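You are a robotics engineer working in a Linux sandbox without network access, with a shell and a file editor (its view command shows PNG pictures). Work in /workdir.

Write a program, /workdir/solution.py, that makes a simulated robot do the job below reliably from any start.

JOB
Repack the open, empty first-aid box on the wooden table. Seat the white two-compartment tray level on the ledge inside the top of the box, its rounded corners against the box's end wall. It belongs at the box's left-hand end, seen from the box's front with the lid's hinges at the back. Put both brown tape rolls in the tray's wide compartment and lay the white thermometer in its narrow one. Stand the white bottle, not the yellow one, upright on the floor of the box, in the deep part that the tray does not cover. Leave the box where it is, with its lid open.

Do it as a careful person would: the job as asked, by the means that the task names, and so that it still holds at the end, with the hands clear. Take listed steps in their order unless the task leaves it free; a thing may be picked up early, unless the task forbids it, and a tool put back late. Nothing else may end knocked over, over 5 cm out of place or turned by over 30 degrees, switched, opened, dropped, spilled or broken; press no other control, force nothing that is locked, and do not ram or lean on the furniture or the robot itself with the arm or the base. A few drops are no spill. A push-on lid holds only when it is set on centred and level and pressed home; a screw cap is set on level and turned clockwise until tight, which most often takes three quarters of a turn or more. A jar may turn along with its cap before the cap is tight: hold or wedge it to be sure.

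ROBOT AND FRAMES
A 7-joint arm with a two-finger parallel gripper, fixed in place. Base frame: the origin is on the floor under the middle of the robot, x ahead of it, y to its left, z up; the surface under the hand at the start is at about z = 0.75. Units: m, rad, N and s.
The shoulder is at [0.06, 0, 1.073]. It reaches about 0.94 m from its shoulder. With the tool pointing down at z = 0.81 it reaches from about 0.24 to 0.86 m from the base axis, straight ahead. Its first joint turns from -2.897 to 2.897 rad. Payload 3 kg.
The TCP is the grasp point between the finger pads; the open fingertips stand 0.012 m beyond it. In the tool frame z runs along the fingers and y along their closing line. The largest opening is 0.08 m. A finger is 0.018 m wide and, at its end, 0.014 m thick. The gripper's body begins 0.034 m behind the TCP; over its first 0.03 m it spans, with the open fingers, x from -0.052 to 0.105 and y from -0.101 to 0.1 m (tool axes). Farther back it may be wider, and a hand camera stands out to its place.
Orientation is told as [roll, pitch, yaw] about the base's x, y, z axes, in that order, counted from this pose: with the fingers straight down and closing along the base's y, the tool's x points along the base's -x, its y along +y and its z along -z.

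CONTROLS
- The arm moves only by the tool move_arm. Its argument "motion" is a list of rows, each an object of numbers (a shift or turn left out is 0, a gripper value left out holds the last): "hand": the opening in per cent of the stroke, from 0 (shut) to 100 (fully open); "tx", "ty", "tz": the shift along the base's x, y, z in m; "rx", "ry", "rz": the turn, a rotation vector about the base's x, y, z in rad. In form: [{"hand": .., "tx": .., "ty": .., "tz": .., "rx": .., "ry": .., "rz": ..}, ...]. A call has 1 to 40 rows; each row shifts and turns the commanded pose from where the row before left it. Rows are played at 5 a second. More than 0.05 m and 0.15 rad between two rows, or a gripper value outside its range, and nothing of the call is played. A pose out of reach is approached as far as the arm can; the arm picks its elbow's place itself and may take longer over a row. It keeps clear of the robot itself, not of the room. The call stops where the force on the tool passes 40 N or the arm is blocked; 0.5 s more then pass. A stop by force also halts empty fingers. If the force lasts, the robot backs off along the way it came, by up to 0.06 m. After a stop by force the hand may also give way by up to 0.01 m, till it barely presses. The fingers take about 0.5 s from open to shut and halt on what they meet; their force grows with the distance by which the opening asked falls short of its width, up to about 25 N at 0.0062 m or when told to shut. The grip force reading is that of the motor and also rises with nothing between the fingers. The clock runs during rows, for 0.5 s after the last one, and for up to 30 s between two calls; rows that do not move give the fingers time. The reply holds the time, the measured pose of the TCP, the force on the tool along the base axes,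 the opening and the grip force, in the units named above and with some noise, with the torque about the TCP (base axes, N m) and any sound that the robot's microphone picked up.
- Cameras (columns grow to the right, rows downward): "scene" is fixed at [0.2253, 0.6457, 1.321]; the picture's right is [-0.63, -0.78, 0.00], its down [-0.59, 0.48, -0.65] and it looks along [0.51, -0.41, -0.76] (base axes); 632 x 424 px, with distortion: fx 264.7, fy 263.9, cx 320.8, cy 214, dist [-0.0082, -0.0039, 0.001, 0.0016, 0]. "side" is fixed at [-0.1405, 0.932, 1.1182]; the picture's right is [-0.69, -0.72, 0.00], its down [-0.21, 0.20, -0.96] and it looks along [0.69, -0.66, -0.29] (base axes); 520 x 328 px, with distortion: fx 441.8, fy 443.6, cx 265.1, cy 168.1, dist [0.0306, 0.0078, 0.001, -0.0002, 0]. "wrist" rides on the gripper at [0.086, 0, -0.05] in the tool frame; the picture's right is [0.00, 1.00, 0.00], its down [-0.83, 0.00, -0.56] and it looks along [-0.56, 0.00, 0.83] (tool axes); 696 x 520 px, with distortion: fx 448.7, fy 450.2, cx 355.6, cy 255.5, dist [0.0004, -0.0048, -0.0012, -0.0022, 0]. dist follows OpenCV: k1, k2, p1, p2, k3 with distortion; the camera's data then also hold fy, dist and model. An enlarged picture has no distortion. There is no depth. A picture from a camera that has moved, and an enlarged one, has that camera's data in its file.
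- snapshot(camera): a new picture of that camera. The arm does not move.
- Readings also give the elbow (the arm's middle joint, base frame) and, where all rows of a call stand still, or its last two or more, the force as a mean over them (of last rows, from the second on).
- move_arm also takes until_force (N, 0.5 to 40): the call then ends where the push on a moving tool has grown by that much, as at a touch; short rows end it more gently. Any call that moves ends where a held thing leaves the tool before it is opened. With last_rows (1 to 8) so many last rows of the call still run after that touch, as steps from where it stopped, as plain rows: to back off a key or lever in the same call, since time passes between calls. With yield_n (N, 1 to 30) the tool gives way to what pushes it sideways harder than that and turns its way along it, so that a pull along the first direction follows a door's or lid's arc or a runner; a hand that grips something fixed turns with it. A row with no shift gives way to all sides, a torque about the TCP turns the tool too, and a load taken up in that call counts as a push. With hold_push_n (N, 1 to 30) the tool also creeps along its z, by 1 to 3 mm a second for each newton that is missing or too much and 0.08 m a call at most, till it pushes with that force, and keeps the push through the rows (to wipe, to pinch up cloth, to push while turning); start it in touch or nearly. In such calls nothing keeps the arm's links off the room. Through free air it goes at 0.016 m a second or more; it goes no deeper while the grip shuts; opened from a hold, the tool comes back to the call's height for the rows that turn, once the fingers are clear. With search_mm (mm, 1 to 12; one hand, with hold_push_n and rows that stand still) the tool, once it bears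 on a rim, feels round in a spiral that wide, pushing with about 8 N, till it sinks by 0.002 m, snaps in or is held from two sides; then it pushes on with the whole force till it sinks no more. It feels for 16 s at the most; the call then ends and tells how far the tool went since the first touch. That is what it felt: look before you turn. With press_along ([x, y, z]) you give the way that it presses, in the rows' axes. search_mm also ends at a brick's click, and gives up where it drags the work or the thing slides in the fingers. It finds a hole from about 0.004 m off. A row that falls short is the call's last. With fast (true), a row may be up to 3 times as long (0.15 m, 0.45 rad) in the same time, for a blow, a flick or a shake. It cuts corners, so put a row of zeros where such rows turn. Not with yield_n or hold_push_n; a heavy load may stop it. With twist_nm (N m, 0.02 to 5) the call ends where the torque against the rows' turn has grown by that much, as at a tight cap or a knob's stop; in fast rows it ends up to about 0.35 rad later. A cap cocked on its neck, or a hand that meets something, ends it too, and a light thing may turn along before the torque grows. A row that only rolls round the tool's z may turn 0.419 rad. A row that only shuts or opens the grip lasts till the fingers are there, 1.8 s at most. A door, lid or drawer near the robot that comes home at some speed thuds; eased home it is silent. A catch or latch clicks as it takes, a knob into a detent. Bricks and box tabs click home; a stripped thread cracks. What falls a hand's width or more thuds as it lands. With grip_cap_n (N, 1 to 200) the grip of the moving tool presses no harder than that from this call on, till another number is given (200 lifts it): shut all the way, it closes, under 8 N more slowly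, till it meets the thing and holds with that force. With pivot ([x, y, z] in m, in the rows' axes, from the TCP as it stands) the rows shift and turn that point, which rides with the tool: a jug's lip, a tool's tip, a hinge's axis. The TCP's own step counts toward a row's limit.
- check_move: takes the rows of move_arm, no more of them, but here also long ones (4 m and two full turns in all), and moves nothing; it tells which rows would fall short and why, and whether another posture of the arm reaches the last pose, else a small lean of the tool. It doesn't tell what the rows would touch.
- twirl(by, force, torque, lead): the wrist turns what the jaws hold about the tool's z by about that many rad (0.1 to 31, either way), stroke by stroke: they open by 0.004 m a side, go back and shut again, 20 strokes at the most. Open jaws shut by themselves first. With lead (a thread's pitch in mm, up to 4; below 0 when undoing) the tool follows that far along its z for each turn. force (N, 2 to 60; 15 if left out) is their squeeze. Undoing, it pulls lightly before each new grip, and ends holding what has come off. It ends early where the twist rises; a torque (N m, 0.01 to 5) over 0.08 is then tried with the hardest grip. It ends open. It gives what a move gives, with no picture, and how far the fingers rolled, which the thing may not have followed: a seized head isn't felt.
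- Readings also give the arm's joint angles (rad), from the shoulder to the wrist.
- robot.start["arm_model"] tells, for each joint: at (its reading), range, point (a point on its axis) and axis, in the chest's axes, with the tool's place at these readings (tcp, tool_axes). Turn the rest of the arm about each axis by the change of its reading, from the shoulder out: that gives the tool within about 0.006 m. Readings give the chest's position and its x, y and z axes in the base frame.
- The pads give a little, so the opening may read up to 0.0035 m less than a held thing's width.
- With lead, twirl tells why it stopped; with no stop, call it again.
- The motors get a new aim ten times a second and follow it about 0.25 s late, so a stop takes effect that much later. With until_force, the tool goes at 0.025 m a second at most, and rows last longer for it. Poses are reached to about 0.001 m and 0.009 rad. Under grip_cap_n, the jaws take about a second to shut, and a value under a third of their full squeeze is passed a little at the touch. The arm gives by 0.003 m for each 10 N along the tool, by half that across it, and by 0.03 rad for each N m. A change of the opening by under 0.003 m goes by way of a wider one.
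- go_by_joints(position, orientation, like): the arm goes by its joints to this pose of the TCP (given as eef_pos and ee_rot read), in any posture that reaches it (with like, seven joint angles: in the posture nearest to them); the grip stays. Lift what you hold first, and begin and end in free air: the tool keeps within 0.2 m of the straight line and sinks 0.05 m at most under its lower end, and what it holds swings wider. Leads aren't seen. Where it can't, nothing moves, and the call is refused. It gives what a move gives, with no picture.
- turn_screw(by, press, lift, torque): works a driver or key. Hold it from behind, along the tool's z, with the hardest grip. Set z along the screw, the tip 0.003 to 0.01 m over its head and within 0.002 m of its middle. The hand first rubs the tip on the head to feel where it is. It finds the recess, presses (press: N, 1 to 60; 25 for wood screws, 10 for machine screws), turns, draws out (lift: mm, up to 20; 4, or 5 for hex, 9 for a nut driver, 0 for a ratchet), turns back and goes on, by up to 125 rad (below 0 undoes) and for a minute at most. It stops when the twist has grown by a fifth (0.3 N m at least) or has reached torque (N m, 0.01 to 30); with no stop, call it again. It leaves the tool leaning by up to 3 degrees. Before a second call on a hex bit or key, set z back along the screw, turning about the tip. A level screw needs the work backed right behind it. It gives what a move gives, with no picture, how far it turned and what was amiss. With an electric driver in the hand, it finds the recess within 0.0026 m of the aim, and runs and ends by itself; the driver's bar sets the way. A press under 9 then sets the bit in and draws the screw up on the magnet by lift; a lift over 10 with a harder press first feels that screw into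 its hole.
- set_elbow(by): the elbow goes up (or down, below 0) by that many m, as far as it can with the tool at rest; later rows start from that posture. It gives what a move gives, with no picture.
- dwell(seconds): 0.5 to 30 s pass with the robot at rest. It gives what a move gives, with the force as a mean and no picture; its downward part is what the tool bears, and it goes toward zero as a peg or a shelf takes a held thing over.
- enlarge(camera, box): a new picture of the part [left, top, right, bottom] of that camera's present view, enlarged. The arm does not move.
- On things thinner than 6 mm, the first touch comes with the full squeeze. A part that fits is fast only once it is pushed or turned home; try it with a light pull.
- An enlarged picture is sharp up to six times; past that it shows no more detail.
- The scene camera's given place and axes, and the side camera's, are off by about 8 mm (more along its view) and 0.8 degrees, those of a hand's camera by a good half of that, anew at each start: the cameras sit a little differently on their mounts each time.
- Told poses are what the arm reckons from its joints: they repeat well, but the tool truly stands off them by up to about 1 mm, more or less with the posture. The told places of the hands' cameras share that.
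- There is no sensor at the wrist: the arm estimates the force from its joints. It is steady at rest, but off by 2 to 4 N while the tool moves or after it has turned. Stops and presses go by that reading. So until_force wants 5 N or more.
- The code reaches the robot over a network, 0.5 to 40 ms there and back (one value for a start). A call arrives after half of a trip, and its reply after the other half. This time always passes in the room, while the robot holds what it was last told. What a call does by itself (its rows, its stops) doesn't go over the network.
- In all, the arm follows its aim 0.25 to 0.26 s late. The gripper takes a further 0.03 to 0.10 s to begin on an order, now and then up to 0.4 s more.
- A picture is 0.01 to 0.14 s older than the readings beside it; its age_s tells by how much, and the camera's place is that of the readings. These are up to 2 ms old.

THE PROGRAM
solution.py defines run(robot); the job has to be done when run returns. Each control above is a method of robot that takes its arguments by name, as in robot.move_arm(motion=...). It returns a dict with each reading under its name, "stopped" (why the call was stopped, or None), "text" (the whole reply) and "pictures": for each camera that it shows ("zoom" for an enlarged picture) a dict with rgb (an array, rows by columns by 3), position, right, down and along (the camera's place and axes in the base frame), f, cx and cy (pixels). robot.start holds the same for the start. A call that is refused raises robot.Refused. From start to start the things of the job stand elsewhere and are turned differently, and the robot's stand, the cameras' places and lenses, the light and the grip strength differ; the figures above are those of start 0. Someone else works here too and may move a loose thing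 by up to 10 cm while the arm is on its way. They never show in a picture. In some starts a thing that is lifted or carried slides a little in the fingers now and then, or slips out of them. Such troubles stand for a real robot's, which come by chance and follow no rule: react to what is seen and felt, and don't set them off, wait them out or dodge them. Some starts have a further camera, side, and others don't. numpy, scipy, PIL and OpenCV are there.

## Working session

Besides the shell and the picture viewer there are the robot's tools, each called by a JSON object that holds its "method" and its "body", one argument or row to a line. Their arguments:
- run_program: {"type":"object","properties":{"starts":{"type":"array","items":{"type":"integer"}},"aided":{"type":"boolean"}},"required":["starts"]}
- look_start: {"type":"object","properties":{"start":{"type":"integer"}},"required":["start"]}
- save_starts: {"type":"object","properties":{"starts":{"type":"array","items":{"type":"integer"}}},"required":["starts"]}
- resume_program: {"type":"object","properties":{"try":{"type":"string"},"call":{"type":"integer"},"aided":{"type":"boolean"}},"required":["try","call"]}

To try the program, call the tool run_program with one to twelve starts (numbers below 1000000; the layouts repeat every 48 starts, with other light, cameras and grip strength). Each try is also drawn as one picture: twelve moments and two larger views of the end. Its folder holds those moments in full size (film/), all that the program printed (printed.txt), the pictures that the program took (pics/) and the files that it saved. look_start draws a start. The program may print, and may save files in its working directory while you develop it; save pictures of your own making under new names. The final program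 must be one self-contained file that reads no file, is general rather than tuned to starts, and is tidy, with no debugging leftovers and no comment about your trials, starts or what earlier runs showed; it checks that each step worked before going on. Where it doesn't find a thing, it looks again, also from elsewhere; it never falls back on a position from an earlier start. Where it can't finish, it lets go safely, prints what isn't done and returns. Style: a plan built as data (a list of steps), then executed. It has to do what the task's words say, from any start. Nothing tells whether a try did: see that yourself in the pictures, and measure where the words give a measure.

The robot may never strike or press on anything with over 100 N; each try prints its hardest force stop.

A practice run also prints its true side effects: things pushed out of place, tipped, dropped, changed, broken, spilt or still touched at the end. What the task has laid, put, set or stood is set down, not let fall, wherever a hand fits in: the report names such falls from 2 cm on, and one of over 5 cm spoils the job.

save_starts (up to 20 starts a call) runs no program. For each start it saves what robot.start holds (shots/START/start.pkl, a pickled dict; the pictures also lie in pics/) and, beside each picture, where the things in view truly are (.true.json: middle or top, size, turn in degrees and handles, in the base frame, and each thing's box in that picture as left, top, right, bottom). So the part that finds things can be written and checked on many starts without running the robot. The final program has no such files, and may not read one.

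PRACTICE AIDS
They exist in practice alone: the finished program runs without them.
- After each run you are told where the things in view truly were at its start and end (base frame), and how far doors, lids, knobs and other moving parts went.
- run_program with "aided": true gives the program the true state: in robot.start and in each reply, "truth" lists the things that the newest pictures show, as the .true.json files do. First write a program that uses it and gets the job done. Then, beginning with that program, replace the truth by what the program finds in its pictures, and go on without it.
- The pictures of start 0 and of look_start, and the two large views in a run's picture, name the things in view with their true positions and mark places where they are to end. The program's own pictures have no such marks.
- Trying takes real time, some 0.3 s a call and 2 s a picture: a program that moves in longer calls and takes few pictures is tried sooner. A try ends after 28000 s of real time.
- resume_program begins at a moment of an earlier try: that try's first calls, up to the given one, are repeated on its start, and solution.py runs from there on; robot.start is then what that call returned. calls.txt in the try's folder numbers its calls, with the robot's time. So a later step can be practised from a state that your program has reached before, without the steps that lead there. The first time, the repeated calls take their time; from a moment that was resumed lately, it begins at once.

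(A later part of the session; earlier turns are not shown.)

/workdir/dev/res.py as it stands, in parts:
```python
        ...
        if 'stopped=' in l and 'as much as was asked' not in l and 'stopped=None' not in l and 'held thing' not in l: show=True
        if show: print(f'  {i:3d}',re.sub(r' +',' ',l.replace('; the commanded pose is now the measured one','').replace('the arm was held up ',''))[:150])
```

{"method": "run_program", "body": {
  "starts": [26,27,28,29,31,32,33,34,35,22,8,13],
  "aided": true
}}

```text
start 26: the program ran to its end; ended at 224 s after 151 calls; force stops 0; side effects: none; picture: runs/018_start26/film.png
truly, at the start (base frame, m): lift-out tray middle [0.437, 0.601, 0.766], turned -36.0 degrees; first-aid box ledge top [0.233, 0.765, 0.814], turned 46.0 degrees; plaster tape roll middle [0.234, 0.326, 0.762], turned -69.0 degrees; wide tray well top [0.421, 0.613, 0.753], turned -36.0 degrees; plaster tape roll middle [0.556, 0.448, 0.762], turned -15.0 degrees; digital thermometer middle [0.415, 0.28, 0.755], turned 134.0 degrees; narrow tray well top [0.469, 0.578, 0.753], turned -36.0 degrees; alcohol bottle middle [0.528, 0.332, 0.806], turned 113.0 degrees; first-aid box well top [0.31, 0.845, 0.753], turned 46.0 degrees; long gauze roll middle [0.206, 0.586, 0.763]; short gauze roll middle [0.216, 0.643, 0.764]
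truly, at the end (base frame, m): lift-out tray middle [0.264, 0.534, 0.78], turned 13.0 degrees; first-aid box ledge top [0.233, 0.765, 0.814], turned 46.0 degrees; plaster tape roll middle [0.234, 0.326, 0.762], turned -69.0 degrees; wide tray well top [0.244, 0.532, 0.767], turned 13.0 degrees; plaster tape roll middle [0.556, 0.448, 0.762], turned -15.0 degrees; digital thermometer middle [0.415, 0.28, 0.755], turned 134.0 degrees; narrow tray well top [0.303, 0.545, 0.767], turned 13.0 degrees; alcohol bottle middle [0.528, 0.332, 0.806], turned 113.0 degrees; first-aid box well top [0.31, 0.845, 0.753], turned 46.0 degrees; long gauze roll middle [0.162, 0.591, 0.763]; bottle cap middle [0.528, 0.332, 0.857], turned 113.0 degrees; short gauze roll middle [0.216, 0.643, 0.764]; thermometer button middle [0.453, 0.242, 0.762], slid to -0.0 (shut 0.0, open 0.001)
truly, parts that move: thermometer button slides from 0 (shut) to 1 (open) mm: -0 at the start, -0 to -0 on the way, -0 at the end; red latch turns from 0 (shut) to 70 (open) degrees: 70.7 at the start, 70.7 to 70.7 on the way, 70.7 at the end; first-aid box lid turns from 0 (shut) to 90 (open) degrees: 107.7 at the start, 107.7 to 107.7 on the way, 107.7 at the end; red carry handle turns from 0 (shut) to 90 (open) degrees: 0.3 at the start, 0.3 to 0.3 on the way, 0.3 at the end
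Not done: seat the tray at the box's left end.

start 27: the program ran to its end; ended at 171 s after 95 calls; force stops 0; side effects: none; picture: runs/018_start27/film.png
truly, at the start (base frame, m): lift-out tray middle [0.246, -0.515, 0.766], turned 59.0 degrees; first-aid box ledge top [0.294, -0.777, 0.814], turned -179.0 degrees; plaster tape roll middle [0.382, -0.526, 0.762], turned -116.0 degrees; wide tray well top [0.235, -0.532, 0.753], turned 59.0 degrees; plaster tape roll middle [0.418, -0.272, 0.762], turned 174.0 degrees; digital thermometer middle [0.637, -0.408, 0.755], turned 68.0 degrees; narrow tray well top [0.267, -0.481, 0.753], turned 59.0 degrees; alcohol bottle middle [0.257, -0.259, 0.806], turned -84.0 degrees; first-aid box well top [0.183, -0.779, 0.753], turned -179.0 degrees; long wrapped bandage middle [0.084, -0.517, 0.762]; torn foil wrapper middle [0.031, -0.612, 0.753], its own corners [[0.101, -0.592, 0.75], [0.041, -0.531, 0.762], [-0.049, -0.636, 0.77], [0.022, -0.684, 0.759]], 100% lying open; torn paper sleeve middle [0.064, -0.641, 0.754], its own corners [[0.088, -0.612, 0.754], [0.032, -0.63, 0.759], [0.042, -0.674, 0.765], [0.097, -0.654, 0.76]], 100% lying open; paper scrap middle [-0.033, -0.578, 0.754], its own corners [[-0.039, -0.557, 0.75], [-0.052, -0.589, 0.75], [-0.03, -0.593, 0.755], [-0.014, -0.568, 0.75]], 100% lying open; bottle cap middle [-0.043, -0.76, 0.839], turned -148.0 degrees; short wrapped bandage middle [-0.055, -0.671, 0.763]; bottle cap middle [0.257, -0.259, 0.857], turned -84.0 degrees
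truly, at the end (base frame, m): lift-out tray middle [0.294, -0.777, 0.831], turned -179.0 degrees; first-aid box ledge top [0.295, -0.777, 0.814], turned 180.0 degrees; plaster tape roll middle [0.382, -0.526, 0.762], turned -116.0 degrees; wide tray well top [0.314, -0.776, 0.817], turned -179.0 degrees; plaster tape roll middle [0.418, -0.272, 0.762], turned 174.0 degrees; digital thermometer middle [0.637, -0.408, 0.755], turned 68.0 degrees; narrow tray well top [0.254, -0.777, 0.817], turned -179.0 degrees; alcohol bottle middle [0.257, -0.259, 0.806], turned -84.0 degrees; first-aid box well top [0.184, -0.776, 0.753], turned 180.0 degrees; bottle cap middle [0.257, -0.259, 0.857], turned -84.0 degrees; long wrapped bandage middle [0.084, -0.517, 0.762]; torn foil wrapper middle [0.031, -0.612, 0.753], its own corners [[0.101, -0.592, 0.75], [0.041, -0.531, 0.762], [-0.049, -0.636, 0.77], [0.022, -0.684, 0.759]], 100% lying open; torn paper sleeve middle [0.064, -0.641, 0.754], its own corners [[0.088, -0.612, 0.754], [0.032, -0.63, 0.759], [0.042, -0.674, 0.765], [0.097, -0.654, 0.76]], 100% lying open; paper scrap middle [-0.033, -0.578, 0.754], its own corners [[-0.039, -0.557, 0.75], [-0.052, -0.589, 0.75], [-0.03, -0.593, 0.755], [-0.014, -0.568, 0.75]], 100% lying open
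truly, parts that move: red latch turns from 0 (shut) to 70 (open) degrees: 70.7 at the start, 70.7 to 70.7 on the way, 70.7 at the end; first-aid box lid turns from 0 (shut) to 90 (open) degrees: 107.7 at the start, 107.7 to 108.7 on the way, 108.7 at the end; red carry handle turns from 0 (shut) to 90 (open) degrees: 0.3 at the start, 0.3 to 0.3 on the way, 0.3 at the end; thermometer button slides from 0 (shut) to 1 (open) mm: -0 at the start, -0 to -0 on the way, -0 at the end
The box is packed.

start 28: the program ran to its end; ended at 216 s after 127 calls; force stops 0; side effects: none; picture: runs/018_start28/film.png
truly, at the start (base frame, m): lift-out tray middle [0.45, 0.195, 0.766], turned 122.0 degrees; first-aid box ledge top [0.777, 0.244, 0.814], turned -89.0 degrees; plaster tape roll middle [0.586, 0.488, 0.762], turned 38.0 degrees; wide tray well top [0.461, 0.178, 0.753], turned 122.0 degrees; plaster tape roll middle [0.271, 0.455, 0.762], turned -155.0 degrees; digital thermometer middle [0.359, 0.575, 0.755], turned -109.0 degrees; narrow tray well top [0.429, 0.229, 0.753], turned 122.0 degrees; alcohol bottle middle [0.384, 0.051, 0.806], turned 62.0 degrees; first-aid box well top [0.779, 0.133, 0.753], turned -89.0 degrees; bottle cap middle [0.384, 0.051, 0.857], turned 62.0 degrees; clear case lid middle [0.559, -0.198, 0.778], turned to -0.0 degrees (shut 0.0, open 95.0); long wrapped bandage middle [0.517, 0.034, 0.762]; paper scrap middle [0.578, -0.083, 0.754], its own corners [[0.557, -0.089, 0.75], [0.589, -0.102, 0.75], [0.593, -0.08, 0.755], [0.568, -0.064, 0.75]], 100% lying open; iodine swab sachet middle [0.57, -0.181, 0.758]; clear plastic case middle [0.559, -0.198, 0.761], turned -118.0 degrees; alcohol swab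 sachet middle [0.546, -0.223, 0.756]
truly, at the end (base frame, m): lift-out tray middle [0.778, 0.238, 0.831], turned -89.0 degrees; first-aid box ledge top [0.777, 0.244, 0.814], turned -89.0 degrees; plaster tape roll middle [0.586, 0.488, 0.762], turned 38.0 degrees; wide tray well top [0.778, 0.258, 0.817], turned -89.0 degrees; plaster tape roll middle [0.271, 0.455, 0.762], turned -155.0 degrees; digital thermometer middle [0.359, 0.575, 0.755], turned -109.0 degrees; narrow tray well top [0.778, 0.198, 0.817], turned -89.0 degrees; alcohol bottle middle [0.384, 0.051, 0.806], turned 62.0 degrees; bottle cap middle [0.384, 0.051, 0.857], turned 62.0 degrees; clear case lid middle [0.559, -0.198, 0.778], turned to -0.0 degrees (shut 0.0, open 95.0); clear plastic case middle [0.559, -0.198, 0.761], turned -118.0 degrees; iodine swab sachet middle [0.57, -0.181, 0.758]; alcohol swab sachet middle [0.546, -0.223, 0.756]; alcohol swab sachet middle [0.575, -0.175, 0.756]; paper scrap middle [0.578, -0.083, 0.754], its own corners [[0.557, -0.089, 0.75], [0.589, -0.102, 0.75], [0.593, -0.08, 0.755], [0.568, -0.064, 0.75]], 100% lying open; cough syrup carton middle [0.615, -0.234, 0.771], turned -28.0 degrees
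truly, parts that move: clear case lid turns from 0 (shut) to 95 (open) degrees: -0 at the start, -0 to -0 on the way, -0 at the end; red latch turns from 0 (shut) to 70 (open) degrees: 70.7 at the start, 70.7 to 70.7 on the way, 70.7 at the end; first-aid box lid turns from 0 (shut) to 90 (open) degrees: 107.7 at the start, 107.7 to 107.7 on the way, 107.7 at the end; red carry handle turns from 0 (shut) to 90 (open) degrees: 0.3 at the start, 0.3 to 0.3 on the way, 0.3 at the end; carton flap turns from 0 (shut) to 88 (open) degrees: -0 at the start, -0 to -0 on the way, -0 at the end
Not done: seat the tray at the box's left end.

start 29: the program ran to its end; ended at 145 s after 86 calls; force stops 0; side effects: none; picture: runs/018_start29/film.png
truly, at the start (base frame, m): lift-out tray middle [0.513, 0.203, 0.766], turned 4.0 degrees; first-aid box ledge top [0.777, 0.244, 0.814], turned -89.0 degrees; plaster tape roll middle [0.55, 0.384, 0.762], turned 165.0 degrees; wide tray well top [0.493, 0.202, 0.753], turned 4.0 degrees; plaster tape roll middle [0.264, 0.353, 0.762], turned -16.0 degrees; digital thermometer middle [0.462, 0.612, 0.755], turned -21.0 degrees; narrow tray well top [0.553, 0.206, 0.753], turned 4.0 degrees; alcohol bottle middle [0.38, 0.314, 0.806], turned -99.0 degrees; bottle cap middle [0.38, 0.314, 0.857], turned -99.0 degrees; thermometer button middle [0.412, 0.631, 0.762], slid to -0.0 (shut 0.0, open 0.001)
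truly, at the end (base frame, m): lift-out tray middle [0.777, 0.244, 0.831], turned -89.0 degrees; first-aid box ledge top [0.777, 0.245, 0.814], turned -89.0 degrees; plaster tape roll middle [0.55, 0.384, 0.762], turned 165.0 degrees; wide tray well top [0.777, 0.264, 0.817], turned -89.0 degrees; plaster tape roll middle [0.264, 0.353, 0.762], turned -16.0 degrees; digital thermometer middle [0.462, 0.612, 0.755], turned -21.0 degrees; narrow tray well top [0.778, 0.204, 0.817], turned -89.0 degrees; alcohol bottle middle [0.38, 0.314, 0.806], turned -99.0 degrees; bottle cap middle [0.38, 0.314, 0.857], turned -99.0 degrees; long wrapped bandage middle [0.516, 0.034, 0.762]; torn foil wrapper middle [0.612, -0.019, 0.753], its own corners [[0.592, 0.052, 0.75], [0.531, -0.009, 0.762], [0.636, -0.099, 0.77], [0.684, -0.028, 0.759]], 100% lying open; torn paper sleeve middle [0.641, 0.014, 0.754], its own corners [[0.612, 0.038, 0.754], [0.63, -0.018, 0.759], [0.674, -0.008, 0.765], [0.654, 0.048, 0.76]], 100% lying open; paper scrap middle [0.578, -0.083, 0.754], its own corners [[0.557, -0.089, 0.75], [0.589, -0.102, 0.75], [0.593, -0.08, 0.755], [0.568, -0.064, 0.75]], 100% lying open; bottle cap middle [0.76, -0.093, 0.839], turned -58.0 degrees; paper scrap middle [0.737, 0.054, 0.753], its own corners [[0.738, 0.077, 0.751], [0.717, 0.049, 0.751], [0.735, 0.032, 0.753], [0.754, 0.059, 0.75]], 100% lying open; first-aid box middle [0.78, 0.19, 0.802], turned -89.0 degrees
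truly, parts that move: thermometer button slides from 0 (shut) to 1 (open) mm: -0 at the start, -0 to -0 on the way, -0 at the end; clear case lid turns from 0 (shut) to 95 (open) degrees: -0 at the start, -0 to -0 on the way, -0 at the end; red latch turns from 0 (shut) to 70 (open) degrees: 70.7 at the start, 70.7 to 70.7 on the way, 70.7 at the end; first-aid box lid turns from 0 (shut) to 90 (open) degrees: 107.7 at the start, 107.7 to 107.9 on the way, 107.9 at the end; red carry handle turns from 0 (shut) to 90 (open) degrees: 0.3 at the start, 0.3 to 0.3 on the way, 0.3 at the end
The box is packed.

start 31: the program ran to its end; ended at 239 s after 158 calls; force stops 0; side effects: aid box lid was changed; picture: runs/018_start31/film.png
truly, at the start (base frame, m): lift-out tray middle [0.56, 0.228, 0.766], turned -80.0 degrees; first-aid box ledge top [0.777, 0.244, 0.814], turned -89.0 degrees; plaster tape roll middle [0.556, 0.61, 0.762], turned -152.0 degrees; wide tray well top [0.557, 0.248, 0.753], turned -80.0 degrees; plaster tape roll middle [0.234, 0.293, 0.762], turned 90.0 degrees; digital thermometer middle [0.417, 0.594, 0.755], turned -11.0 degrees; narrow tray well top [0.567, 0.188, 0.753], turned -80.0 degrees; alcohol bottle middle [0.421, 0.296, 0.806], turned 178.0 degrees; bottle cap middle [0.421, 0.296, 0.857], turned 178.0 degrees; thermometer button middle [0.364, 0.604, 0.762], slid to -0.0 (shut 0.0, open 0.001); long gauze roll middle [0.669, 0.39, 0.763]
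truly, at the end (base frame, m): lift-out tray middle [0.754, 0.243, 0.807], turned -90.0 degrees; first-aid box ledge top [0.749, 0.252, 0.814], turned -90.0 degrees; plaster tape roll middle [0.556, 0.61, 0.762], turned -152.0 degrees; wide tray well top [0.761, 0.263, 0.796], turned -90.0 degrees; plaster tape roll middle [0.234, 0.293, 0.762], turned 90.0 degrees; digital thermometer middle [0.417, 0.594, 0.755], turned -11.0 degrees; narrow tray well top [0.761, 0.203, 0.796], turned -90.0 degrees; alcohol bottle middle [0.421, 0.296, 0.806], turned 178.0 degrees; clear case lid middle [0.559, -0.198, 0.778], turned to -0.0 degrees (shut 0.0, open 95.0); clear plastic case middle [0.559, -0.198, 0.761], turned -118.0 degrees; iodine swab sachet middle [0.57, -0.181, 0.758]; alcohol swab sachet middle [0.546, -0.223, 0.756]; alcohol swab sachet middle [0.575, -0.175, 0.756]; paper scrap middle [0.578, -0.083, 0.754], its own corners [[0.557, -0.089, 0.75], [0.589, -0.102, 0.75], [0.593, -0.08, 0.755], [0.568, -0.064, 0.75]], 100% lying open; cough syrup carton middle [0.615, -0.234, 0.771], turned -28.0 degrees; carton flap middle [0.649, -0.171, 0.771], turned to -0.0 degrees (shut 0.0, open 88.0)
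truly, parts that move: thermometer button slides from 0 (shut) to 1 (open) mm: -0 at the start, -0 to -0 on the way, -0 at the end; clear case lid turns from 0 (shut) to 95 (open) degrees: -0 at the start, -0 to -0 on the way, -0 at the end; red latch turns from 0 (shut) to 70 (open) degrees: 70.7 at the start, 64.5 to 71.5 on the way, 64.5 at the end; first-aid box lid turns from 0 (shut) to 90 (open) degrees: 107.7 at the start, 99.5 to 120.8 on the way, 120.8 at the end; red carry handle turns from 0 (shut) to 90 (open) degrees: 0.3 at the start, 0 to 0.3 on the way, 0 at the end; carton flap turns from 0 (shut) to 88 (open) degrees: -0 at the start, -0 to -0 on the way, -0 at the end
Not done: seat the tray at the box's left end.

start 32: the program ran to its end; ended at 163 s after 88 calls; force stops 0; side effects: none; picture: runs/018_start32/film.png
truly, at the start (base frame, m): lift-out tray middle [0.584, 0.296, 0.766], turned 13.0 degrees; first-aid box ledge top [0.827, 0.344, 0.814], turned -89.0 degrees; plaster tape roll middle [0.618, 0.649, 0.762], turned -104.0 degrees; wide tray well top [0.565, 0.291, 0.753], turned 13.0 degrees; plaster tape roll middle [0.466, 0.367, 0.762], turned -3.0 degrees; digital thermometer middle [0.425, 0.66, 0.755], turned -94.0 degrees; narrow tray well top [0.623, 0.305, 0.753], turned 13.0 degrees; alcohol bottle middle [0.363, 0.372, 0.806], turned -116.0 degrees; bottle cap middle [0.363, 0.372, 0.857], turned -116.0 degrees; long wrapped bandage middle [0.566, 0.134, 0.762]; paper scrap middle [0.628, 0.017, 0.754], its own corners [[0.607, 0.011, 0.75], [0.639, -0.002, 0.75], [0.643, 0.02, 0.755], [0.618, 0.036, 0.75]], 100% lying open
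truly, at the end (base frame, m): lift-out tray middle [0.827, 0.344, 0.831], turned -89.0 degrees; first-aid box ledge top [0.827, 0.345, 0.814], turned -90.0 degrees; plaster tape roll middle [0.618, 0.649, 0.762], turned -104.0 degrees; wide tray well top [0.827, 0.364, 0.817], turned -89.0 degrees; plaster tape roll middle [0.466, 0.367, 0.762], turned -3.0 degrees; digital thermometer middle [0.425, 0.66, 0.755], turned -94.0 degrees; narrow tray well top [0.828, 0.304, 0.817], turned -89.0 degrees; alcohol bottle middle [0.363, 0.372, 0.806], turned -116.0 degrees; bottle cap middle [0.363, 0.372, 0.857], turned -116.0 degrees; long wrapped bandage middle [0.566, 0.134, 0.762]; paper scrap middle [0.628, 0.017, 0.754], its own corners [[0.607, 0.011, 0.75], [0.639, -0.002, 0.75], [0.643, 0.02, 0.755], [0.618, 0.036, 0.75]], 100% lying open; torn foil wrapper middle [0.662, 0.081, 0.753], its own corners [[0.642, 0.152, 0.75], [0.581, 0.091, 0.762], [0.686, 0.001, 0.77], [0.734, 0.072, 0.759]], 100% lying open; torn paper sleeve middle [0.691, 0.114, 0.754], its own corners [[0.662, 0.138, 0.754], [0.68, 0.082, 0.759], [0.724, 0.092, 0.765], [0.704, 0.148, 0.76]], 100% lying open; clear case lid middle [0.61, -0.098, 0.778], turned to -0.0 degrees (shut 0.0, open 95.0); iodine swab sachet middle [0.62, -0.081, 0.758]; alcohol swab sachet middle [0.625, -0.075, 0.756]
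truly, parts that move: clear case lid turns from 0 (shut) to 95 (open) degrees: -0 at the start, -0 to -0 on the way, -0 at the end; red latch turns from 0 (shut) to 70 (open) degrees: 70.7 at the start, 70.7 to 70.7 on the way, 70.7 at the end; first-aid box lid turns from 0 (shut) to 90 (open) degrees: 107.7 at the start, 107.7 to 108.3 on the way, 108.3 at the end; red carry handle turns from 0 (shut) to 90 (open) degrees: 0.3 at the start, 0.3 to 0.3 on the way, 0.3 at the end
The box is packed.

start 33: the program ran to its end; ended at 133 s after 76 calls; force stops 0; side effects: none; picture: runs/018_start33/film.png
truly, at the start (base frame, m): lift-out tray middle [0.631, 0.211, 0.766], turned -10.0 degrees; first-aid box ledge top [0.827, 0.244, 0.814], turned -89.0 degrees; plaster tape roll middle [0.64, 0.46, 0.762], turned -40.0 degrees; wide tray well top [0.611, 0.214, 0.753], turned -10.0 degrees; plaster tape roll middle [0.346, 0.341, 0.762], turned 60.0 degrees; digital thermometer middle [0.281, 0.428, 0.755], turned 76.0 degrees; narrow tray well top [0.67, 0.204, 0.753], turned -10.0 degrees; alcohol bottle middle [0.433, 0.059, 0.806], turned 140.0 degrees; bottle cap middle [0.433, 0.059, 0.857], turned 140.0 degrees; long wrapped bandage middle [0.567, 0.034, 0.762]; torn paper sleeve middle [0.691, 0.014, 0.754], its own corners [[0.662, 0.038, 0.754], [0.68, -0.018, 0.759], [0.724, -0.008, 0.765], [0.704, 0.047, 0.76]], 100% lying open; torn foil wrapper middle [0.662, -0.019, 0.753], its own corners [[0.642, 0.051, 0.75], [0.581, -0.009, 0.762], [0.686, -0.099, 0.77], [0.734, -0.028, 0.759]], 100% lying open; paper scrap middle [0.628, -0.083, 0.754], its own corners [[0.607, -0.089, 0.75], [0.639, -0.102, 0.75], [0.643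, -0.08, 0.755], [0.618, -0.064, 0.75]], 100% lying open; short gauze roll middle [0.752, 0.342, 0.764]; first-aid box middle [0.83, 0.189, 0.802], turned -89.0 degrees; long gauze roll middle [0.719, 0.39, 0.763]
truly, at the end (base frame, m): lift-out tray middle [0.827, 0.244, 0.831], turned -89.0 degrees; first-aid box ledge top [0.827, 0.245, 0.814], turned -90.0 degrees; plaster tape roll middle [0.64, 0.46, 0.762], turned -40.0 degrees; wide tray well top [0.827, 0.264, 0.817], turned -89.0 degrees; plaster tape roll middle [0.346, 0.341, 0.762], turned 60.0 degrees; digital thermometer middle [0.281, 0.428, 0.755], turned 76.0 degrees; narrow tray well top [0.828, 0.204, 0.817], turned -89.0 degrees; alcohol bottle middle [0.433, 0.059, 0.806], turned 140.0 degrees; bottle cap middle [0.433, 0.059, 0.857], turned 140.0 degrees; long wrapped bandage middle [0.567, 0.034, 0.762]; torn foil wrapper middle [0.662, -0.019, 0.753], its own corners [[0.642, 0.051, 0.75], [0.581, -0.009, 0.762], [0.686, -0.099, 0.77], [0.734, -0.028, 0.759]], 100% lying open; torn paper sleeve middle [0.691, 0.014, 0.754], its own corners [[0.662, 0.038, 0.754], [0.68, -0.018, 0.759], [0.724, -0.008, 0.765], [0.704, 0.047, 0.76]], 100% lying open; paper scrap middle [0.628, -0.083, 0.754], its own corners [[0.607, -0.089, 0.75], [0.639, -0.102, 0.75], [0.643, -0.08, 0.755], [0.618, -0.064, 0.75]], 100% lying open
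truly, parts that move: thermometer button slides from 0 (shut) to 1 (open) mm: -0 at the start, -0 to -0 on the way, -0 at the end; clear case lid turns from 0 (shut) to 95 (open) degrees: -0 at the start, -0 to -0 on the way, -0 at the end; red latch turns from 0 (shut) to 70 (open) degrees: 70.7 at the start, 70.7 to 70.7 on the way, 70.7 at the end; first-aid box lid turns from 0 (shut) to 90 (open) degrees: 107.7 at the start, 107.7 to 108.1 on the way, 108.1 at the end; red carry handle turns from 0 (shut) to 90 (open) degrees: 0.3 at the start, 0.3 to 0.3 on the way, 0.3 at the end
The box is packed.

start 34: the program ran to its end; ended at 230 s after 134 calls; force stops 0; side effects: none; picture: runs/018_start34/film.png
truly, at the start (base frame, m): lift-out tray middle [0.54, 0.287, 0.766], turned -39.0 degrees; first-aid box ledge top [0.777, 0.294, 0.814], turned -89.0 degrees; plaster tape roll middle [0.673, 0.524, 0.762], turned 167.0 degrees; wide tray well top [0.524, 0.3, 0.753], turned -39.0 degrees; plaster tape roll middle [0.277, 0.183, 0.762], turned -54.0 degrees; digital thermometer middle [0.354, 0.517, 0.755], turned -69.0 degrees; narrow tray well top [0.571, 0.262, 0.753], turned -39.0 degrees; alcohol bottle middle [0.269, 0.357, 0.806], turned -55.0 degrees; first-aid box well top [0.779, 0.183, 0.753], turned -89.0 degrees; long wrapped bandage middle [0.516, 0.084, 0.762]; paper scrap middle [0.578, -0.033, 0.754], its own corners [[0.557, -0.039, 0.75], [0.589, -0.052, 0.75], [0.593, -0.03, 0.755], [0.568, -0.014, 0.75]], 100% lying open; clear case lid middle [0.56, -0.148, 0.778], turned to -0.0 degrees (shut 0.0, open 95.0); torn foil wrapper middle [0.612, 0.031, 0.753], its own corners [[0.592, 0.102, 0.75],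 [0.531, 0.041, 0.762], [0.636, -0.049, 0.77], [0.684, 0.022, 0.759]], 100% lying open; iodine swab sachet middle [0.57, -0.131, 0.758]; alcohol swab sachet middle [0.575, -0.125, 0.756]; clear plastic case middle [0.559, -0.148, 0.761], turned -118.0 degrees
truly, at the end (base frame, m): lift-out tray middle [0.772, 0.28, 0.807], turned -89.0 degrees; first-aid box ledge top [0.777, 0.294, 0.814], turned -89.0 degrees; plaster tape roll middle [0.673, 0.524, 0.762], turned 167.0 degrees; plaster tape roll middle [0.277, 0.183, 0.762], turned -54.0 degrees; digital thermometer middle [0.354, 0.517, 0.755], turned -69.0 degrees; alcohol bottle middle [0.269, 0.357, 0.806], turned -55.0 degrees; clear case lid middle [0.56, -0.148, 0.778], turned to -0.0 degrees (shut 0.0, open 95.0); clear plastic case middle [0.559, -0.148, 0.761], turned -118.0 degrees; alcohol swab sachet middle [0.546, -0.173, 0.756]; iodine swab sachet middle [0.57, -0.131, 0.758]; alcohol swab sachet middle [0.575, -0.125, 0.756]; cough syrup carton middle [0.615, -0.184, 0.771], turned -28.0 degrees; paper scrap middle [0.578, -0.033, 0.754], its own corners [[0.557, -0.039, 0.75], [0.589, -0.052, 0.75], [0.593, -0.03, 0.755], [0.568, -0.014, 0.75]], 100% lying open; carton flap middle [0.649, -0.12, 0.771], turned to -0.0 degrees (shut 0.0, open 88.0); long wrapped bandage middle [0.516, 0.084, 0.762]; short wrapped bandage middle [0.671, -0.055, 0.763]
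truly, parts that move: clear case lid turns from 0 (shut) to 95 (open) degrees: -0 at the start, -0 to -0 on the way, -0 at the end; red latch turns from 0 (shut) to 70 (open) degrees: 70.7 at the start, 70.7 to 70.7 on the way, 70.7 at the end; first-aid box lid turns from 0 (shut) to 90 (open) degrees: 107.7 at the start, 107.7 to 108 on the way, 108 at the end; red carry handle turns from 0 (shut) to 90 (open) degrees: 0.3 at the start, 0.3 to 0.3 on the way, 0.3 at the end; thermometer button slides from 0 (shut) to 1 (open) mm: -0 at the start, -0 to -0 on the way, -0 at the end; carton flap turns from 0 (shut) to 88 (open) degrees: -0 at the start, -0 to -0 on the way, -0 at the end
Not done: seat the tray at the box's left end.

start 35: the program ran to its end; ended at 335 s after 234 calls; force stops 0; side effects: bandage long was pushed out of place; picture: runs/018_start35/film.png
truly, at the start (base frame, m): lift-out tray middle [0.616, 0.337, 0.766], turned 8.0 degrees; first-aid box ledge top [0.827, 0.344, 0.814], turned -89.0 degrees; plaster tape roll middle [0.593, 0.648, 0.762], turned 125.0 degrees; wide tray well top [0.596, 0.334, 0.753], turned 8.0 degrees; plaster tape roll middle [0.349, 0.314, 0.762], turned -85.0 degrees; digital thermometer middle [0.479, 0.531, 0.755], turned -173.0 degrees; narrow tray well top [0.656, 0.343, 0.753], turned 8.0 degrees; alcohol bottle middle [0.308, 0.247, 0.806], turned -24.0 degrees; bottle cap middle [0.308, 0.247, 0.857], turned -24.0 degrees; thermometer button middle [0.532, 0.537, 0.762], slid to -0.0 (shut 0.0, open 0.001)
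truly, at the end (base frame, m): lift-out tray middle [0.435, 0.052, 0.766], turned -90.0 degrees; first-aid box ledge top [0.827, 0.344, 0.814], turned -89.0 degrees; plaster tape roll middle [0.593, 0.648, 0.762], turned 125.0 degrees; wide tray well top [0.435, 0.072, 0.753], turned -90.0 degrees; plaster tape roll middle [0.349, 0.314, 0.762], turned -85.0 degrees; digital thermometer middle [0.479, 0.531, 0.755], turned -173.0 degrees; narrow tray well top [0.435, 0.012, 0.753], turned -90.0 degrees; alcohol bottle middle [0.308, 0.247, 0.806], turned -24.0 degrees; bottle cap middle [0.308, 0.247, 0.857], turned -24.0 degrees; long wrapped bandage middle [0.637, 0.101, 0.763]; paper scrap middle [0.628, 0.017, 0.754], its own corners [[0.607, 0.011, 0.75], [0.639, -0.002, 0.75], [0.643, 0.02, 0.755], [0.618, 0.036, 0.75]], 100% lying open; clear case lid middle [0.609, -0.098, 0.778], turned to -0.0 degrees (shut 0.0, open 95.0); iodine swab sachet middle [0.62, -0.081, 0.758]; alcohol swab sachet middle [0.625, -0.075, 0.756]; clear plastic case middle [0.609, -0.098, 0.761], turned -118.0 degrees; alcohol swab sachet middle [0.596, -0.123, 0.756]
truly, parts that move: thermometer button slides from 0 (shut) to 1 (open) mm: -0 at the start, -0 to -0 on the way, -0 at the end; clear case lid turns from 0 (shut) to 95 (open) degrees: -0 at the start, -0 to -0 on the way, -0 at the end; red latch turns from 0 (shut) to 70 (open) degrees: 70.7 at the start, 70.7 to 70.7 on the way, 70.7 at the end; first-aid box lid turns from 0 (shut) to 90 (open) degrees: 107.7 at the start, 107.7 to 107.7 on the way, 107.7 at the end; red carry handle turns from 0 (shut) to 90 (open) degrees: 0.3 at the start, 0.3 to 0.3 on the way, 0.3 at the end
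Not done: seat the tray at the box's left end.

start 22: the program ran to its end; ended at 144 s after 89 calls; force stops 0; side effects: none; picture: runs/018_start22/film.png
truly, at the start (base frame, m): lift-out tray middle [0.585, 0.213, 0.766], turned -21.0 degrees; first-aid box ledge top [0.777, 0.244, 0.814], turned -89.0 degrees; plaster tape roll middle [0.516, 0.546, 0.762], turned -37.0 degrees; wide tray well top [0.566, 0.22, 0.753], turned -21.0 degrees; plaster tape roll middle [0.408, 0.543, 0.762], turned 3.0 degrees; digital thermometer middle [0.274, 0.351, 0.755], turned 125.0 degrees; narrow tray well top [0.622, 0.199, 0.753], turned -21.0 degrees; alcohol bottle middle [0.312, 0.464, 0.806], turned 43.0 degrees; bottle cap middle [0.312, 0.464, 0.857], turned 43.0 degrees; long gauze roll middle [0.668, 0.39, 0.763]; short gauze roll middle [0.702, 0.343, 0.764]
truly, at the end (base frame, m): lift-out tray middle [0.777, 0.244, 0.831], turned -89.0 degrees; first-aid box ledge top [0.776, 0.245, 0.814], turned -90.0 degrees; plaster tape roll middle [0.516, 0.546, 0.762], turned -37.0 degrees; wide tray well top [0.776, 0.264, 0.817], turned -89.0 degrees; plaster tape roll middle [0.408, 0.543, 0.762], turned 3.0 degrees; digital thermometer middle [0.274, 0.351, 0.755], turned 125.0 degrees; narrow tray well top [0.777, 0.204, 0.817], turned -89.0 degrees; alcohol bottle middle [0.312, 0.464, 0.806], turned 43.0 degrees; long wrapped bandage middle [0.514, 0.034, 0.763]; torn foil wrapper middle [0.612, -0.019, 0.753], its own corners [[0.592, 0.052, 0.75], [0.531, -0.009, 0.762], [0.636, -0.099, 0.77], [0.684, -0.028, 0.759]], 100% lying open; torn paper sleeve middle [0.641, 0.014, 0.754], its own corners [[0.612, 0.038,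 0.754], [0.63, -0.018, 0.759], [0.674, -0.008, 0.765], [0.654, 0.048, 0.76]], 100% lying open; paper scrap middle [0.578, -0.083, 0.754], its own corners [[0.557, -0.089, 0.75], [0.589, -0.102, 0.75], [0.593, -0.08, 0.755], [0.568, -0.064, 0.75]], 100% lying open; bottle cap middle [0.76, -0.093, 0.839], turned -58.0 degrees; paper scrap middle [0.737, 0.054, 0.753], its own corners [[0.738, 0.077, 0.751], [0.717, 0.049, 0.751], [0.735, 0.032, 0.753], [0.754, 0.059, 0.75]], 100% lying open; first-aid box middle [0.779, 0.19, 0.802], turned -90.0 degrees; short wrapped bandage middle [0.671, -0.105, 0.763]
truly, parts that move: thermometer button slides from 0 (shut) to 1 (open) mm: -0 at the start, -0 to -0 on the way, -0 at the end; clear case lid turns from 0 (shut) to 95 (open) degrees: -0 at the start, -0 to -0 on the way, -0 at the end; red latch turns from 0 (shut) to 70 (open) degrees: 70.7 at the start, 70.7 to 70.7 on the way, 70.7 at the end; first-aid box lid turns from 0 (shut) to 90 (open) degrees: 107.7 at the start, 107.7 to 108.4 on the way, 108.4 at the end; red carry handle turns from 0 (shut) to 90 (open) degrees: 0.3 at the start, 0.3 to 0.3 on the way, 0.3 at the end
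The box is packed.

start 8: the program ran to its end; ended at 379 s after 240 calls; force stops 0; side effects: none; picture: runs/018_start8/film.png
truly, at the start (base frame, m): lift-out tray middle [0.575, 0.327, 0.766], turned 0.0 degrees; first-aid box ledge top [0.777, 0.344, 0.814], turned -89.0 degrees; plaster tape roll middle [0.47, 0.684, 0.762], turned -56.0 degrees; wide tray well top [0.555, 0.327, 0.753], turned 0.0 degrees; plaster tape roll middle [0.425, 0.46, 0.762], turned 73.0 degrees; digital thermometer middle [0.392, 0.554, 0.755], turned -127.0 degrees; narrow tray well top [0.615, 0.327, 0.753], turned 0.0 degrees; alcohol bottle middle [0.36, 0.247, 0.806], turned 99.0 degrees; bottle cap middle [0.36, 0.247, 0.857], turned 99.0 degrees; long wrapped bandage middle [0.517, 0.134, 0.762]; paper scrap middle [0.578, 0.017, 0.754], its own corners [[0.557, 0.011, 0.75], [0.589, -0.002, 0.75], [0.593, 0.02, 0.755], [0.568, 0.036, 0.75]], 100% lying open; torn foil wrapper middle [0.612, 0.081, 0.753], its own corners [[0.592, 0.151, 0.75], [0.531, 0.091, 0.762], [0.636, 0.001, 0.77], [0.684, 0.072, 0.759]], 100% lying open; clear case lid middle [0.559, -0.098, 0.778], turned to -0.0 degrees (shut 0.0, open 95.0); iodine swab sachet middle [0.57, -0.081, 0.758]; alcohol swab sachet middle [0.575, -0.075, 0.756]; torn paper sleeve middle [0.641, 0.114, 0.754], its own corners [[0.612, 0.138, 0.754], [0.63, 0.082, 0.759], [0.674, 0.092, 0.765], [0.654, 0.148, 0.76]], 100% lying open
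truly, at the end (base frame, m): lift-out tray middle [0.539, 0.091, 0.784], turned -67.0 degrees; first-aid box ledge top [0.777, 0.344, 0.814], turned -89.0 degrees; plaster tape roll middle [0.293, 0.653, 0.762], turned 106.0 degrees; wide tray well top [0.529, 0.111, 0.774], turned -67.0 degrees; plaster tape roll middle [0.425, 0.46, 0.762], turned 73.0 degrees; digital thermometer middle [0.392, 0.554, 0.755], turned -127.0 degrees; narrow tray well top [0.552, 0.056, 0.764], turned -67.0 degrees; alcohol bottle middle [0.36, 0.247, 0.806], turned 99.0 degrees; bottle cap middle [0.36, 0.247, 0.857], turned 99.0 degrees; thermometer button middle [0.424, 0.596, 0.762], slid to -0.0 (shut 0.0, open 0.001)
truly, parts that move: clear case lid turns from 0 (shut) to 95 (open) degrees: -0 at the start, -0 to -0 on the way, -0 at the end; red latch turns from 0 (shut) to 70 (open) degrees: 70.7 at the start, 70.7 to 70.7 on the way, 70.7 at the end; first-aid box lid turns from 0 (shut) to 90 (open) degrees: 107.7 at the start, 107.7 to 107.7 on the way, 107.7 at the end; red carry handle turns from 0 (shut) to 90 (open) degrees: 0.3 at the start, 0.3 to 0.3 on the way, 0.3 at the end; thermometer button slides from 0 (shut) to 1 (open) mm: -0 at the start, -0 to -0 on the way, -0 at the end; carton flap turns from 0 (shut) to 88 (open) degrees: -0 at the start, -0 to -0 on the way, -0 at the end
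Not done: seat the tray at the box's left end.

start 13: the program ran to its end; ended at 423 s after 257 calls; force stops 1, the hardest at 40 N; side effects: aid box was pushed out of place; aid box lid was changed; picture: runs/018_start13/film.png
truly, at the start (base frame, m): lift-out tray middle [0.57, 0.359, 0.766], turned -160.0 degrees; first-aid box ledge top [0.695, 0.545, 0.814], turned -44.0 degrees; plaster tape roll middle [0.185, 0.584, 0.762], turned -74.0 degrees; wide tray well top [0.589, 0.366, 0.753], turned -160.0 degrees; plaster tape roll middle [0.385, 0.354, 0.762], turned -1.0 degrees; digital thermometer middle [0.161, 0.475, 0.755], turned 102.0 degrees; narrow tray well top [0.532, 0.346, 0.753], turned -160.0 degrees; alcohol bottle middle [0.434, 0.048, 0.806], turned -107.0 degrees; long gauze roll middle [0.515, 0.572, 0.763]; short gauze roll middle [0.572, 0.562, 0.764]; bottle cap middle [0.434, 0.048, 0.857], turned -107.0 degrees
truly, at the end (base frame, m): lift-out tray middle [0.566, 0.44, 0.866], turned -51.0 degrees; first-aid box ledge top [0.629, 0.482, 0.814], turned -45.0 degrees; plaster tape roll middle [0.185, 0.584, 0.762], turned -74.0 degrees; wide tray well top [0.553, 0.455, 0.853], turned -51.0 degrees; plaster tape roll middle [0.385, 0.354, 0.762], turned -1.0 degrees; digital thermometer middle [0.161, 0.475, 0.755], turned 102.0 degrees; narrow tray well top [0.591, 0.409, 0.853], turned -51.0 degrees; alcohol bottle middle [0.434, 0.048, 0.806], turned -107.0 degrees; bottle cap middle [0.434, 0.048, 0.857], turned -107.0 degrees
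truly, parts that move: thermometer button slides from 0 (shut) to 1 (open) mm: -0 at the start, -0 to -0 on the way, -0 at the end; red latch turns from 0 (shut) to 70 (open) degrees: 70.7 at the start, 32.5 to 70.7 on the way, 32.5 at the end; first-aid box lid turns from 0 (shut) to 90 (open) degrees: 107.7 at the start, 82 to 150 on the way, 150 at the end; red carry handle turns from 0 (shut) to 90 (open) degrees: 0.3 at the start, 0.1 to 1.9 on the way, 1.9 at the end; clear case lid turns from 0 (shut) to 95 (open) degrees: -0 at the start, -0 to -0 on the way, -0 at the end; carton flap turns from 0 (shut) to 88 (open) degrees: -0 at the start, -0 to -0 on the way, -0 at the end
Not done: seat the tray at the box's left end.
```

```bash
cd /workdir && for n in 26 28 31 34 35 8 13; do echo "== $n"; awk '/CHAOS/{f=1} f' runs/018_start$n/notes.txt | grep -v "^ *[0-9]* *[0-9]*s p[0-9]* *\(survey\|candidates\)" | sed 's/  */ /g; s/; the commanded pose is now the measured one//' | cut -c1-130 | head -${N:-26}; done
```

```text
== 26
 47 94s p13 CHAOS drop at [28.5 55.7 90.6]
 49 98s p13 put_back tray
 49 98s p13 let_go tray
Setback: the arm was held up (the held thing left the tool).
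 51 101s p13 search tray
 54 104s p14 sight tray tray: True match 0.55 n 1 err [ 2.8 -0.6 -18.5] yaw -0.7 tilt 0/14
 54 104s p14 best_move tray: grip [19. 0. 24.] z [ 0. 0.1 -1. ] goal [23.6 76.7 81.4]
 54 104s p14 look_into_box 
 57 109s p15 sight box box: True match 0.76 n 4 err [ 1.3 -0.5 0. ] yaw -0.1 tilt 0/None
 57 109s p15 approach tray
 57 109s p15 best_move tray: grip [19. 0. 24.] z [ 0. 0.1 -1. ] goal [23.5 76.7 81.4]
 60 113s p16 sight tray tray: True match 0.59 n 1 err [ 5.1 -10.3 -18.5] yaw -3.8 tilt 0/14
 60 113s p16 best_move tray: grip [19. 0. 24.] z [ 0. 0.1 -1. ] goal [23.5 76.7 81.4]
 60 113s p16 take tray
 64 117s p17 unmoved? match 0.56/0.35 shift 6.1 n 151 err [ 5.1 -10.3 -18.5] yaw -3.8 tilt 0/14
 [call 66 t=121.0] stopped=stopped in row 10: the force on the tool changed by as much as was asked; the commanded pose now lies o
 [call 68 t=122.8] stopped=stopped in row 2: the force on the tool changed by as much as was asked; the commanded pose now lies on
 68 123s p17 feel_down : left 7.0 w 22.1
 68 123s p17 let_go tray
Setback: the fingers met something at the tray.
 70 126s p17 search tray
 73 128s p18 sight tray tray: False 
 76 133s p19 sight tray tray: True match 0.47 n 1 err [ -0.4 -2.4 -16.5] yaw -0.6 tilt 0/13
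 76 133s p19 best_move tray: grip [19. 0. 24.] z [ 0. 0.1 -1. ] goal [23.5 76.7 81.4]
 76 133s p19 look_into_box 
 79 138s p20 sight box box: True match 0.76 n 5 err [ 1.3 -0.4 0. ] yaw -0.2 tilt 0/None
== 28
 50 94s p14 CHAOS drop at [77.6 21.9 91.9]
 52 101s p14 put_back tray
 52 101s p14 let_go tray
Setback: the arm was held up (the held thing left the tool).
 54 104s p14 search tray
 57 112s p15 sight tray tray: False 
 60 118s p16 sight tray tray: False 
 [call 65 t=125.5] stopped=None force=[-0.1, 0.4, 1.0] ['out of reach, approached as far as the arm can: row 1']
 [call 69 t=129.6] stopped=None force=[-0.7, -1.1, 2.1] ['out of reach, approached as far as the arm can: row 1']
 [call 76 t=139.6] stopped=None force=[3.3, 2.9, 1.0] ['out of reach, approached as far as the arm can: row 1']
 81 148s p22 sight tray tray: True match 0.54 n 2 err [ 452.5 -182.8 -64.5] yaw -28.5 tilt 0/0
 81 148s p22 best_move tray: grip [19. 0. 24.] z [ 0. 0. -1.] goal [77.7 24.2 81.4]
 81 148s p22 look_into_box 
 84 153s p23 sight box box: True match 0.81 n 4 err [ 0.3 -0.4 0. ] yaw -0.1 tilt 0/None
 84 153s p23 approach tray
 84 153s p23 best_move tray: grip [19. 0. 24.] z [ 0. 0. -1.] goal [77.7 24.2 81.4]
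 87 158s p24 sight tray tray: False 
Setback: the tray is not where it was.
 87 158s p24 search tray
 90 161s p25 sight tray tray: True match 0.56 n 1 err [ 452.6 -182.5 -64.5] yaw -28.5 tilt 0/0
 90 161s p25 best_move tray: grip [19. 0. 24.] z [ 0. 0. -1.] goal [77.7 24.2 81.4]
 90 161s p25 look_into_box 
 93 166s p26 sight box box: True match 0.81 n 5 err [ 0.3 -0.4 0. ] yaw -0.2 tilt 0/None
 93 166s p26 approach tray
 93 166s p26 best_move tray: grip [19. 0. 24.] z [ 0. 0. -1.] goal [77.7 24.2 81.4]
 96 171s p27 sight tray tray: False 
== 31
== 34
 59 114s p17 CHAOS drop at [74.6 25.8 91.7]
 61 118s p17 put_back tray
 61 118s p17 let_go tray
Setback: the arm was held up (the held thing left the tool).
 63 121s p17 search tray
 66 123s p18 sight tray tray: False 
 69 129s p19 sight tray tray: False 
 [call 83 t=150.8] stopped=None force=[-3.0, 1.5, -0.3] ['out of reach, approached as far as the arm can: row 1']
 88 160s p25 sight tray tray: True match 0.47 n 2 err [ 443.9 -175.5 -40.5] yaw -27.8 tilt 0/31
 88 160s p25 best_move tray: grip [19. 0. 24.] z [ 0. 0. -1.] goal [77.7 29.3 81.4]
 88 160s p25 look_into_box 
 91 165s p26 sight box box: True match 0.81 n 4 err [-0.4 0.2 0. ] yaw 0.0 tilt 0/None
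 91 165s p26 approach tray
 91 165s p26 best_move tray: grip [19. 0. 24.] z [ 0. 0. -1.] goal [77.7 29.3 81.4]
 94 170s p27 sight tray tray: False 
Setback: the tray is not where it was.
 94 170s p27 search tray
 97 174s p28 sight tray tray: True match 0.49 n 1 err [ 444.4 -175.3 -40.5] yaw -28.0 tilt 0/31
 97 174s p28 best_move tray: grip [19. 0. 24.] z [ 0. 0. -1.] goal [77.7 29.3 81.4]
 97 174s p28 look_into_box 
 100 180s p29 sight box box: True match 0.81 n 5 err [-0.4 -0. 0. ] yaw -0.2 tilt 0/None
 100 180s p29 approach tray
 100 180s p29 best_move tray: grip [19. 0. 24.] z [ 0. 0. -1.] goal [77.7 29.3 81.4]
 103 185s p30 sight tray tray: False 
Setback: the tray is not where it was.
 103 185s p30 search tray
== 35
 49 99s p14 CHAOS drop at [50.5 18.7 87.2]
 51 103s p14 put_back tray
 51 103s p14 let_go tray
Setback: the arm was held up (the held thing left the tool).
 53 105s p14 search tray
 56 108s p15 sight tray tray: False 
 59 113s p16 sight tray tray: True match 0.57 n 1 err [ -7.2 6.6 -18.5] yaw 2.4 tilt 0/15
 59 113s p16 best_move tray: None
 59 113s p16 make_room tray
 59 113s p16 best_move tray: grip [-62. 0. 24.] z [-0. -0.3 -1. ] goal [43.6 2.8 75. ]
 59 113s p16 approach tray
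 59 113s p16 best_move tray: grip [-62. 0. 24.] z [-0. -0.3 -1. ] goal [43.6 2.8 75. ]
 62 119s p17 sight tray tray: True match 0.66 n 1 err [ 15.2 -17.5 -18.5] yaw 88.9 tilt 0/15
 62 119s p17 best_move tray: grip [ 3. 77. 24.] z [-0.3 0. -1. ] goal [43.6 2.8 75. ]
 65 122s p18 sight tray tray: True match 0.53 n 2 err [ 13.6 -16.5 -18.5] yaw 91.5 tilt 0/15
 65 122s p18 best_move tray: grip [ 3. 77. 24.] z [-0.3 0. -1. ] goal [43.6 2.8 75. ]
 65 122s p18 take tray
 68 125s p19 unmoved? match 0.76/0.32 shift 1.4 n 141 err [ 13.6 -16.5 -18.5] yaw 91.5 tilt 0/15
 70 129s p19 feel_down : left 1.0 w 21.9
 72 130s p20 unmoved? match 0.50/0.26 shift 2.4 n 117 err [ 14.3 -15.7 -17.5] yaw 91.5 tilt 0/14
 73 131s p20 put_back tray
 73 131s p20 let_go tray
Setback: the fingers missed the tray.
 75 135s p20 search tray
 78 137s p21 sight tray tray: True match 0.60 n 1 err [ -2. 3.4 -13.5] yaw 0.4 tilt 0/11
 78 137s p21 best_move tray: None
== 8
 58 112s p16 CHAOS drop at [50.9 15. 87.4]
 60 116s p16 put_back tray
 60 116s p16 let_go tray
Setback: the arm was held up (the held thing left the tool).
 62 119s p16 search tray
 65 121s p17 sight tray tray: False 
 68 126s p18 sight tray tray: False 
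 [call 73 t=134.0] stopped=None force=[0.0, 1.7, 0.9] ['out of reach, approached as far as the arm can: row 1']
 [call 77 t=138.2] stopped=None force=[0.9, 1.8, 1.1] ['out of reach, approached as far as the arm can: row 1']
 [call 81 t=145.0] stopped=None force=[-3.1, 2.6, 0.0] ['out of reach, approached as far as the arm can: row 1']
 [call 85 t=148.9] stopped=None force=[-4.2, 2.3, -0.3] ['out of reach, approached as far as the arm can: row 1']
 90 157s p24 sight tray tray: False 
Setback: the tray does not show.
 90 157s p24 search tray
 93 160s p25 sight tray tray: False 
 96 166s p26 sight tray tray: False 
 [call 101 t=173.3] stopped=None force=[-2.2, 0.9, -0.9] ['out of reach, approached as far as the arm can: row 1']
 [call 108 t=181.8] stopped=None force=[-3.1, 1.1, 1.4] ['out of reach, approached as far as the arm can: row 1']
 113 189s p31 sight tray tray: False 
Setback: the tray does not show.
 113 189s p31 search tray
 116 192s p32 sight tray tray: False 
 119 198s p33 sight tray tray: False 
 [call 124 t=205.5] stopped=None force=[-0.2, 0.8, 0.8] ['out of reach, approached as far as the arm can: row 1']
 [call 131 t=213.9] stopped=None force=[-3.5, 2.9, 2.4] ['out of reach, approached as far as the arm can: row 1']
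 136 223s p38 sight tray tray: False 
== 13
 54 104s p15 CHAOS drop at [60.6 44.1 90.8]
 56 110s p15 put_back tray
 56 110s p15 let_go tray
Setback: the arm was held up (the held thing left the tool).
 58 113s p15 search tray
 61 122s p16 sight tray tray: False 
 64 128s p17 sight tray tray: True match 0.85 n 1 err [-0.3 0.5 0.5] yaw 0.0 tilt 0/0
 64 128s p17 best_move tray: grip [19. 0. 24.] z [ 0. 0.2 -1. ] goal [69.7 54.4 81.4]
 64 128s p17 look_into_box 
 67 135s p18 sight box box: True match 0.77 n 4 err [0.1 0.5 0. ] yaw -0.1 tilt 0/None
 67 135s p18 approach tray
 67 135s p18 best_move tray: grip [19. 0. 24.] z [ 0. 0.2 -1. ] goal [69.7 54.4 81.4]
 70 138s p19 sight tray tray: True match 0.87 n 2 err [0.1 0.5 0.5] yaw 0.2 tilt 0/0
 70 138s p19 best_move tray: grip [19. 0. 24.] z [ 0. 0.2 -1. ] goal [69.7 54.4 81.4]
 70 138s p19 take tray
 75 142s p20 unmoved? match 0.78/0.52 shift 1.0 n 155 err [0.1 0.5 0.5] yaw 0.2 tilt 0/0
 77 146s p20 feel_down : left -0.3 w 21.7
 79 147s p21 unmoved? match 0.97/0.43 shift 1.1 n 138 err [0.1 0.5 0.5] yaw 0.2 tilt 0/0
 81 150s p21 set_down tray
 [call 87 t=157.0] stopped=stopped in row 5: the force on the tool changed by as much as was asked; the commanded pose now lies on
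 [call 89 t=159.4] stopped=stopped in row 5: the force on the tool changed by as much as was asked; the commanded pose now lies on
 [call 91 t=161.6] stopped=stopped in row 4: the force on the tool changed by as much as was asked; the commanded pose now lies on
 92 162s p21 feel_down : left 18.3 w 2.4
 93 163s p21 put_back tray
 93 163s p21 set_down tray
 [call 94 t=166.1] stopped=stopped in row 11: the force on the tool passed its limit at 40 N (the readings are from after the stop
```

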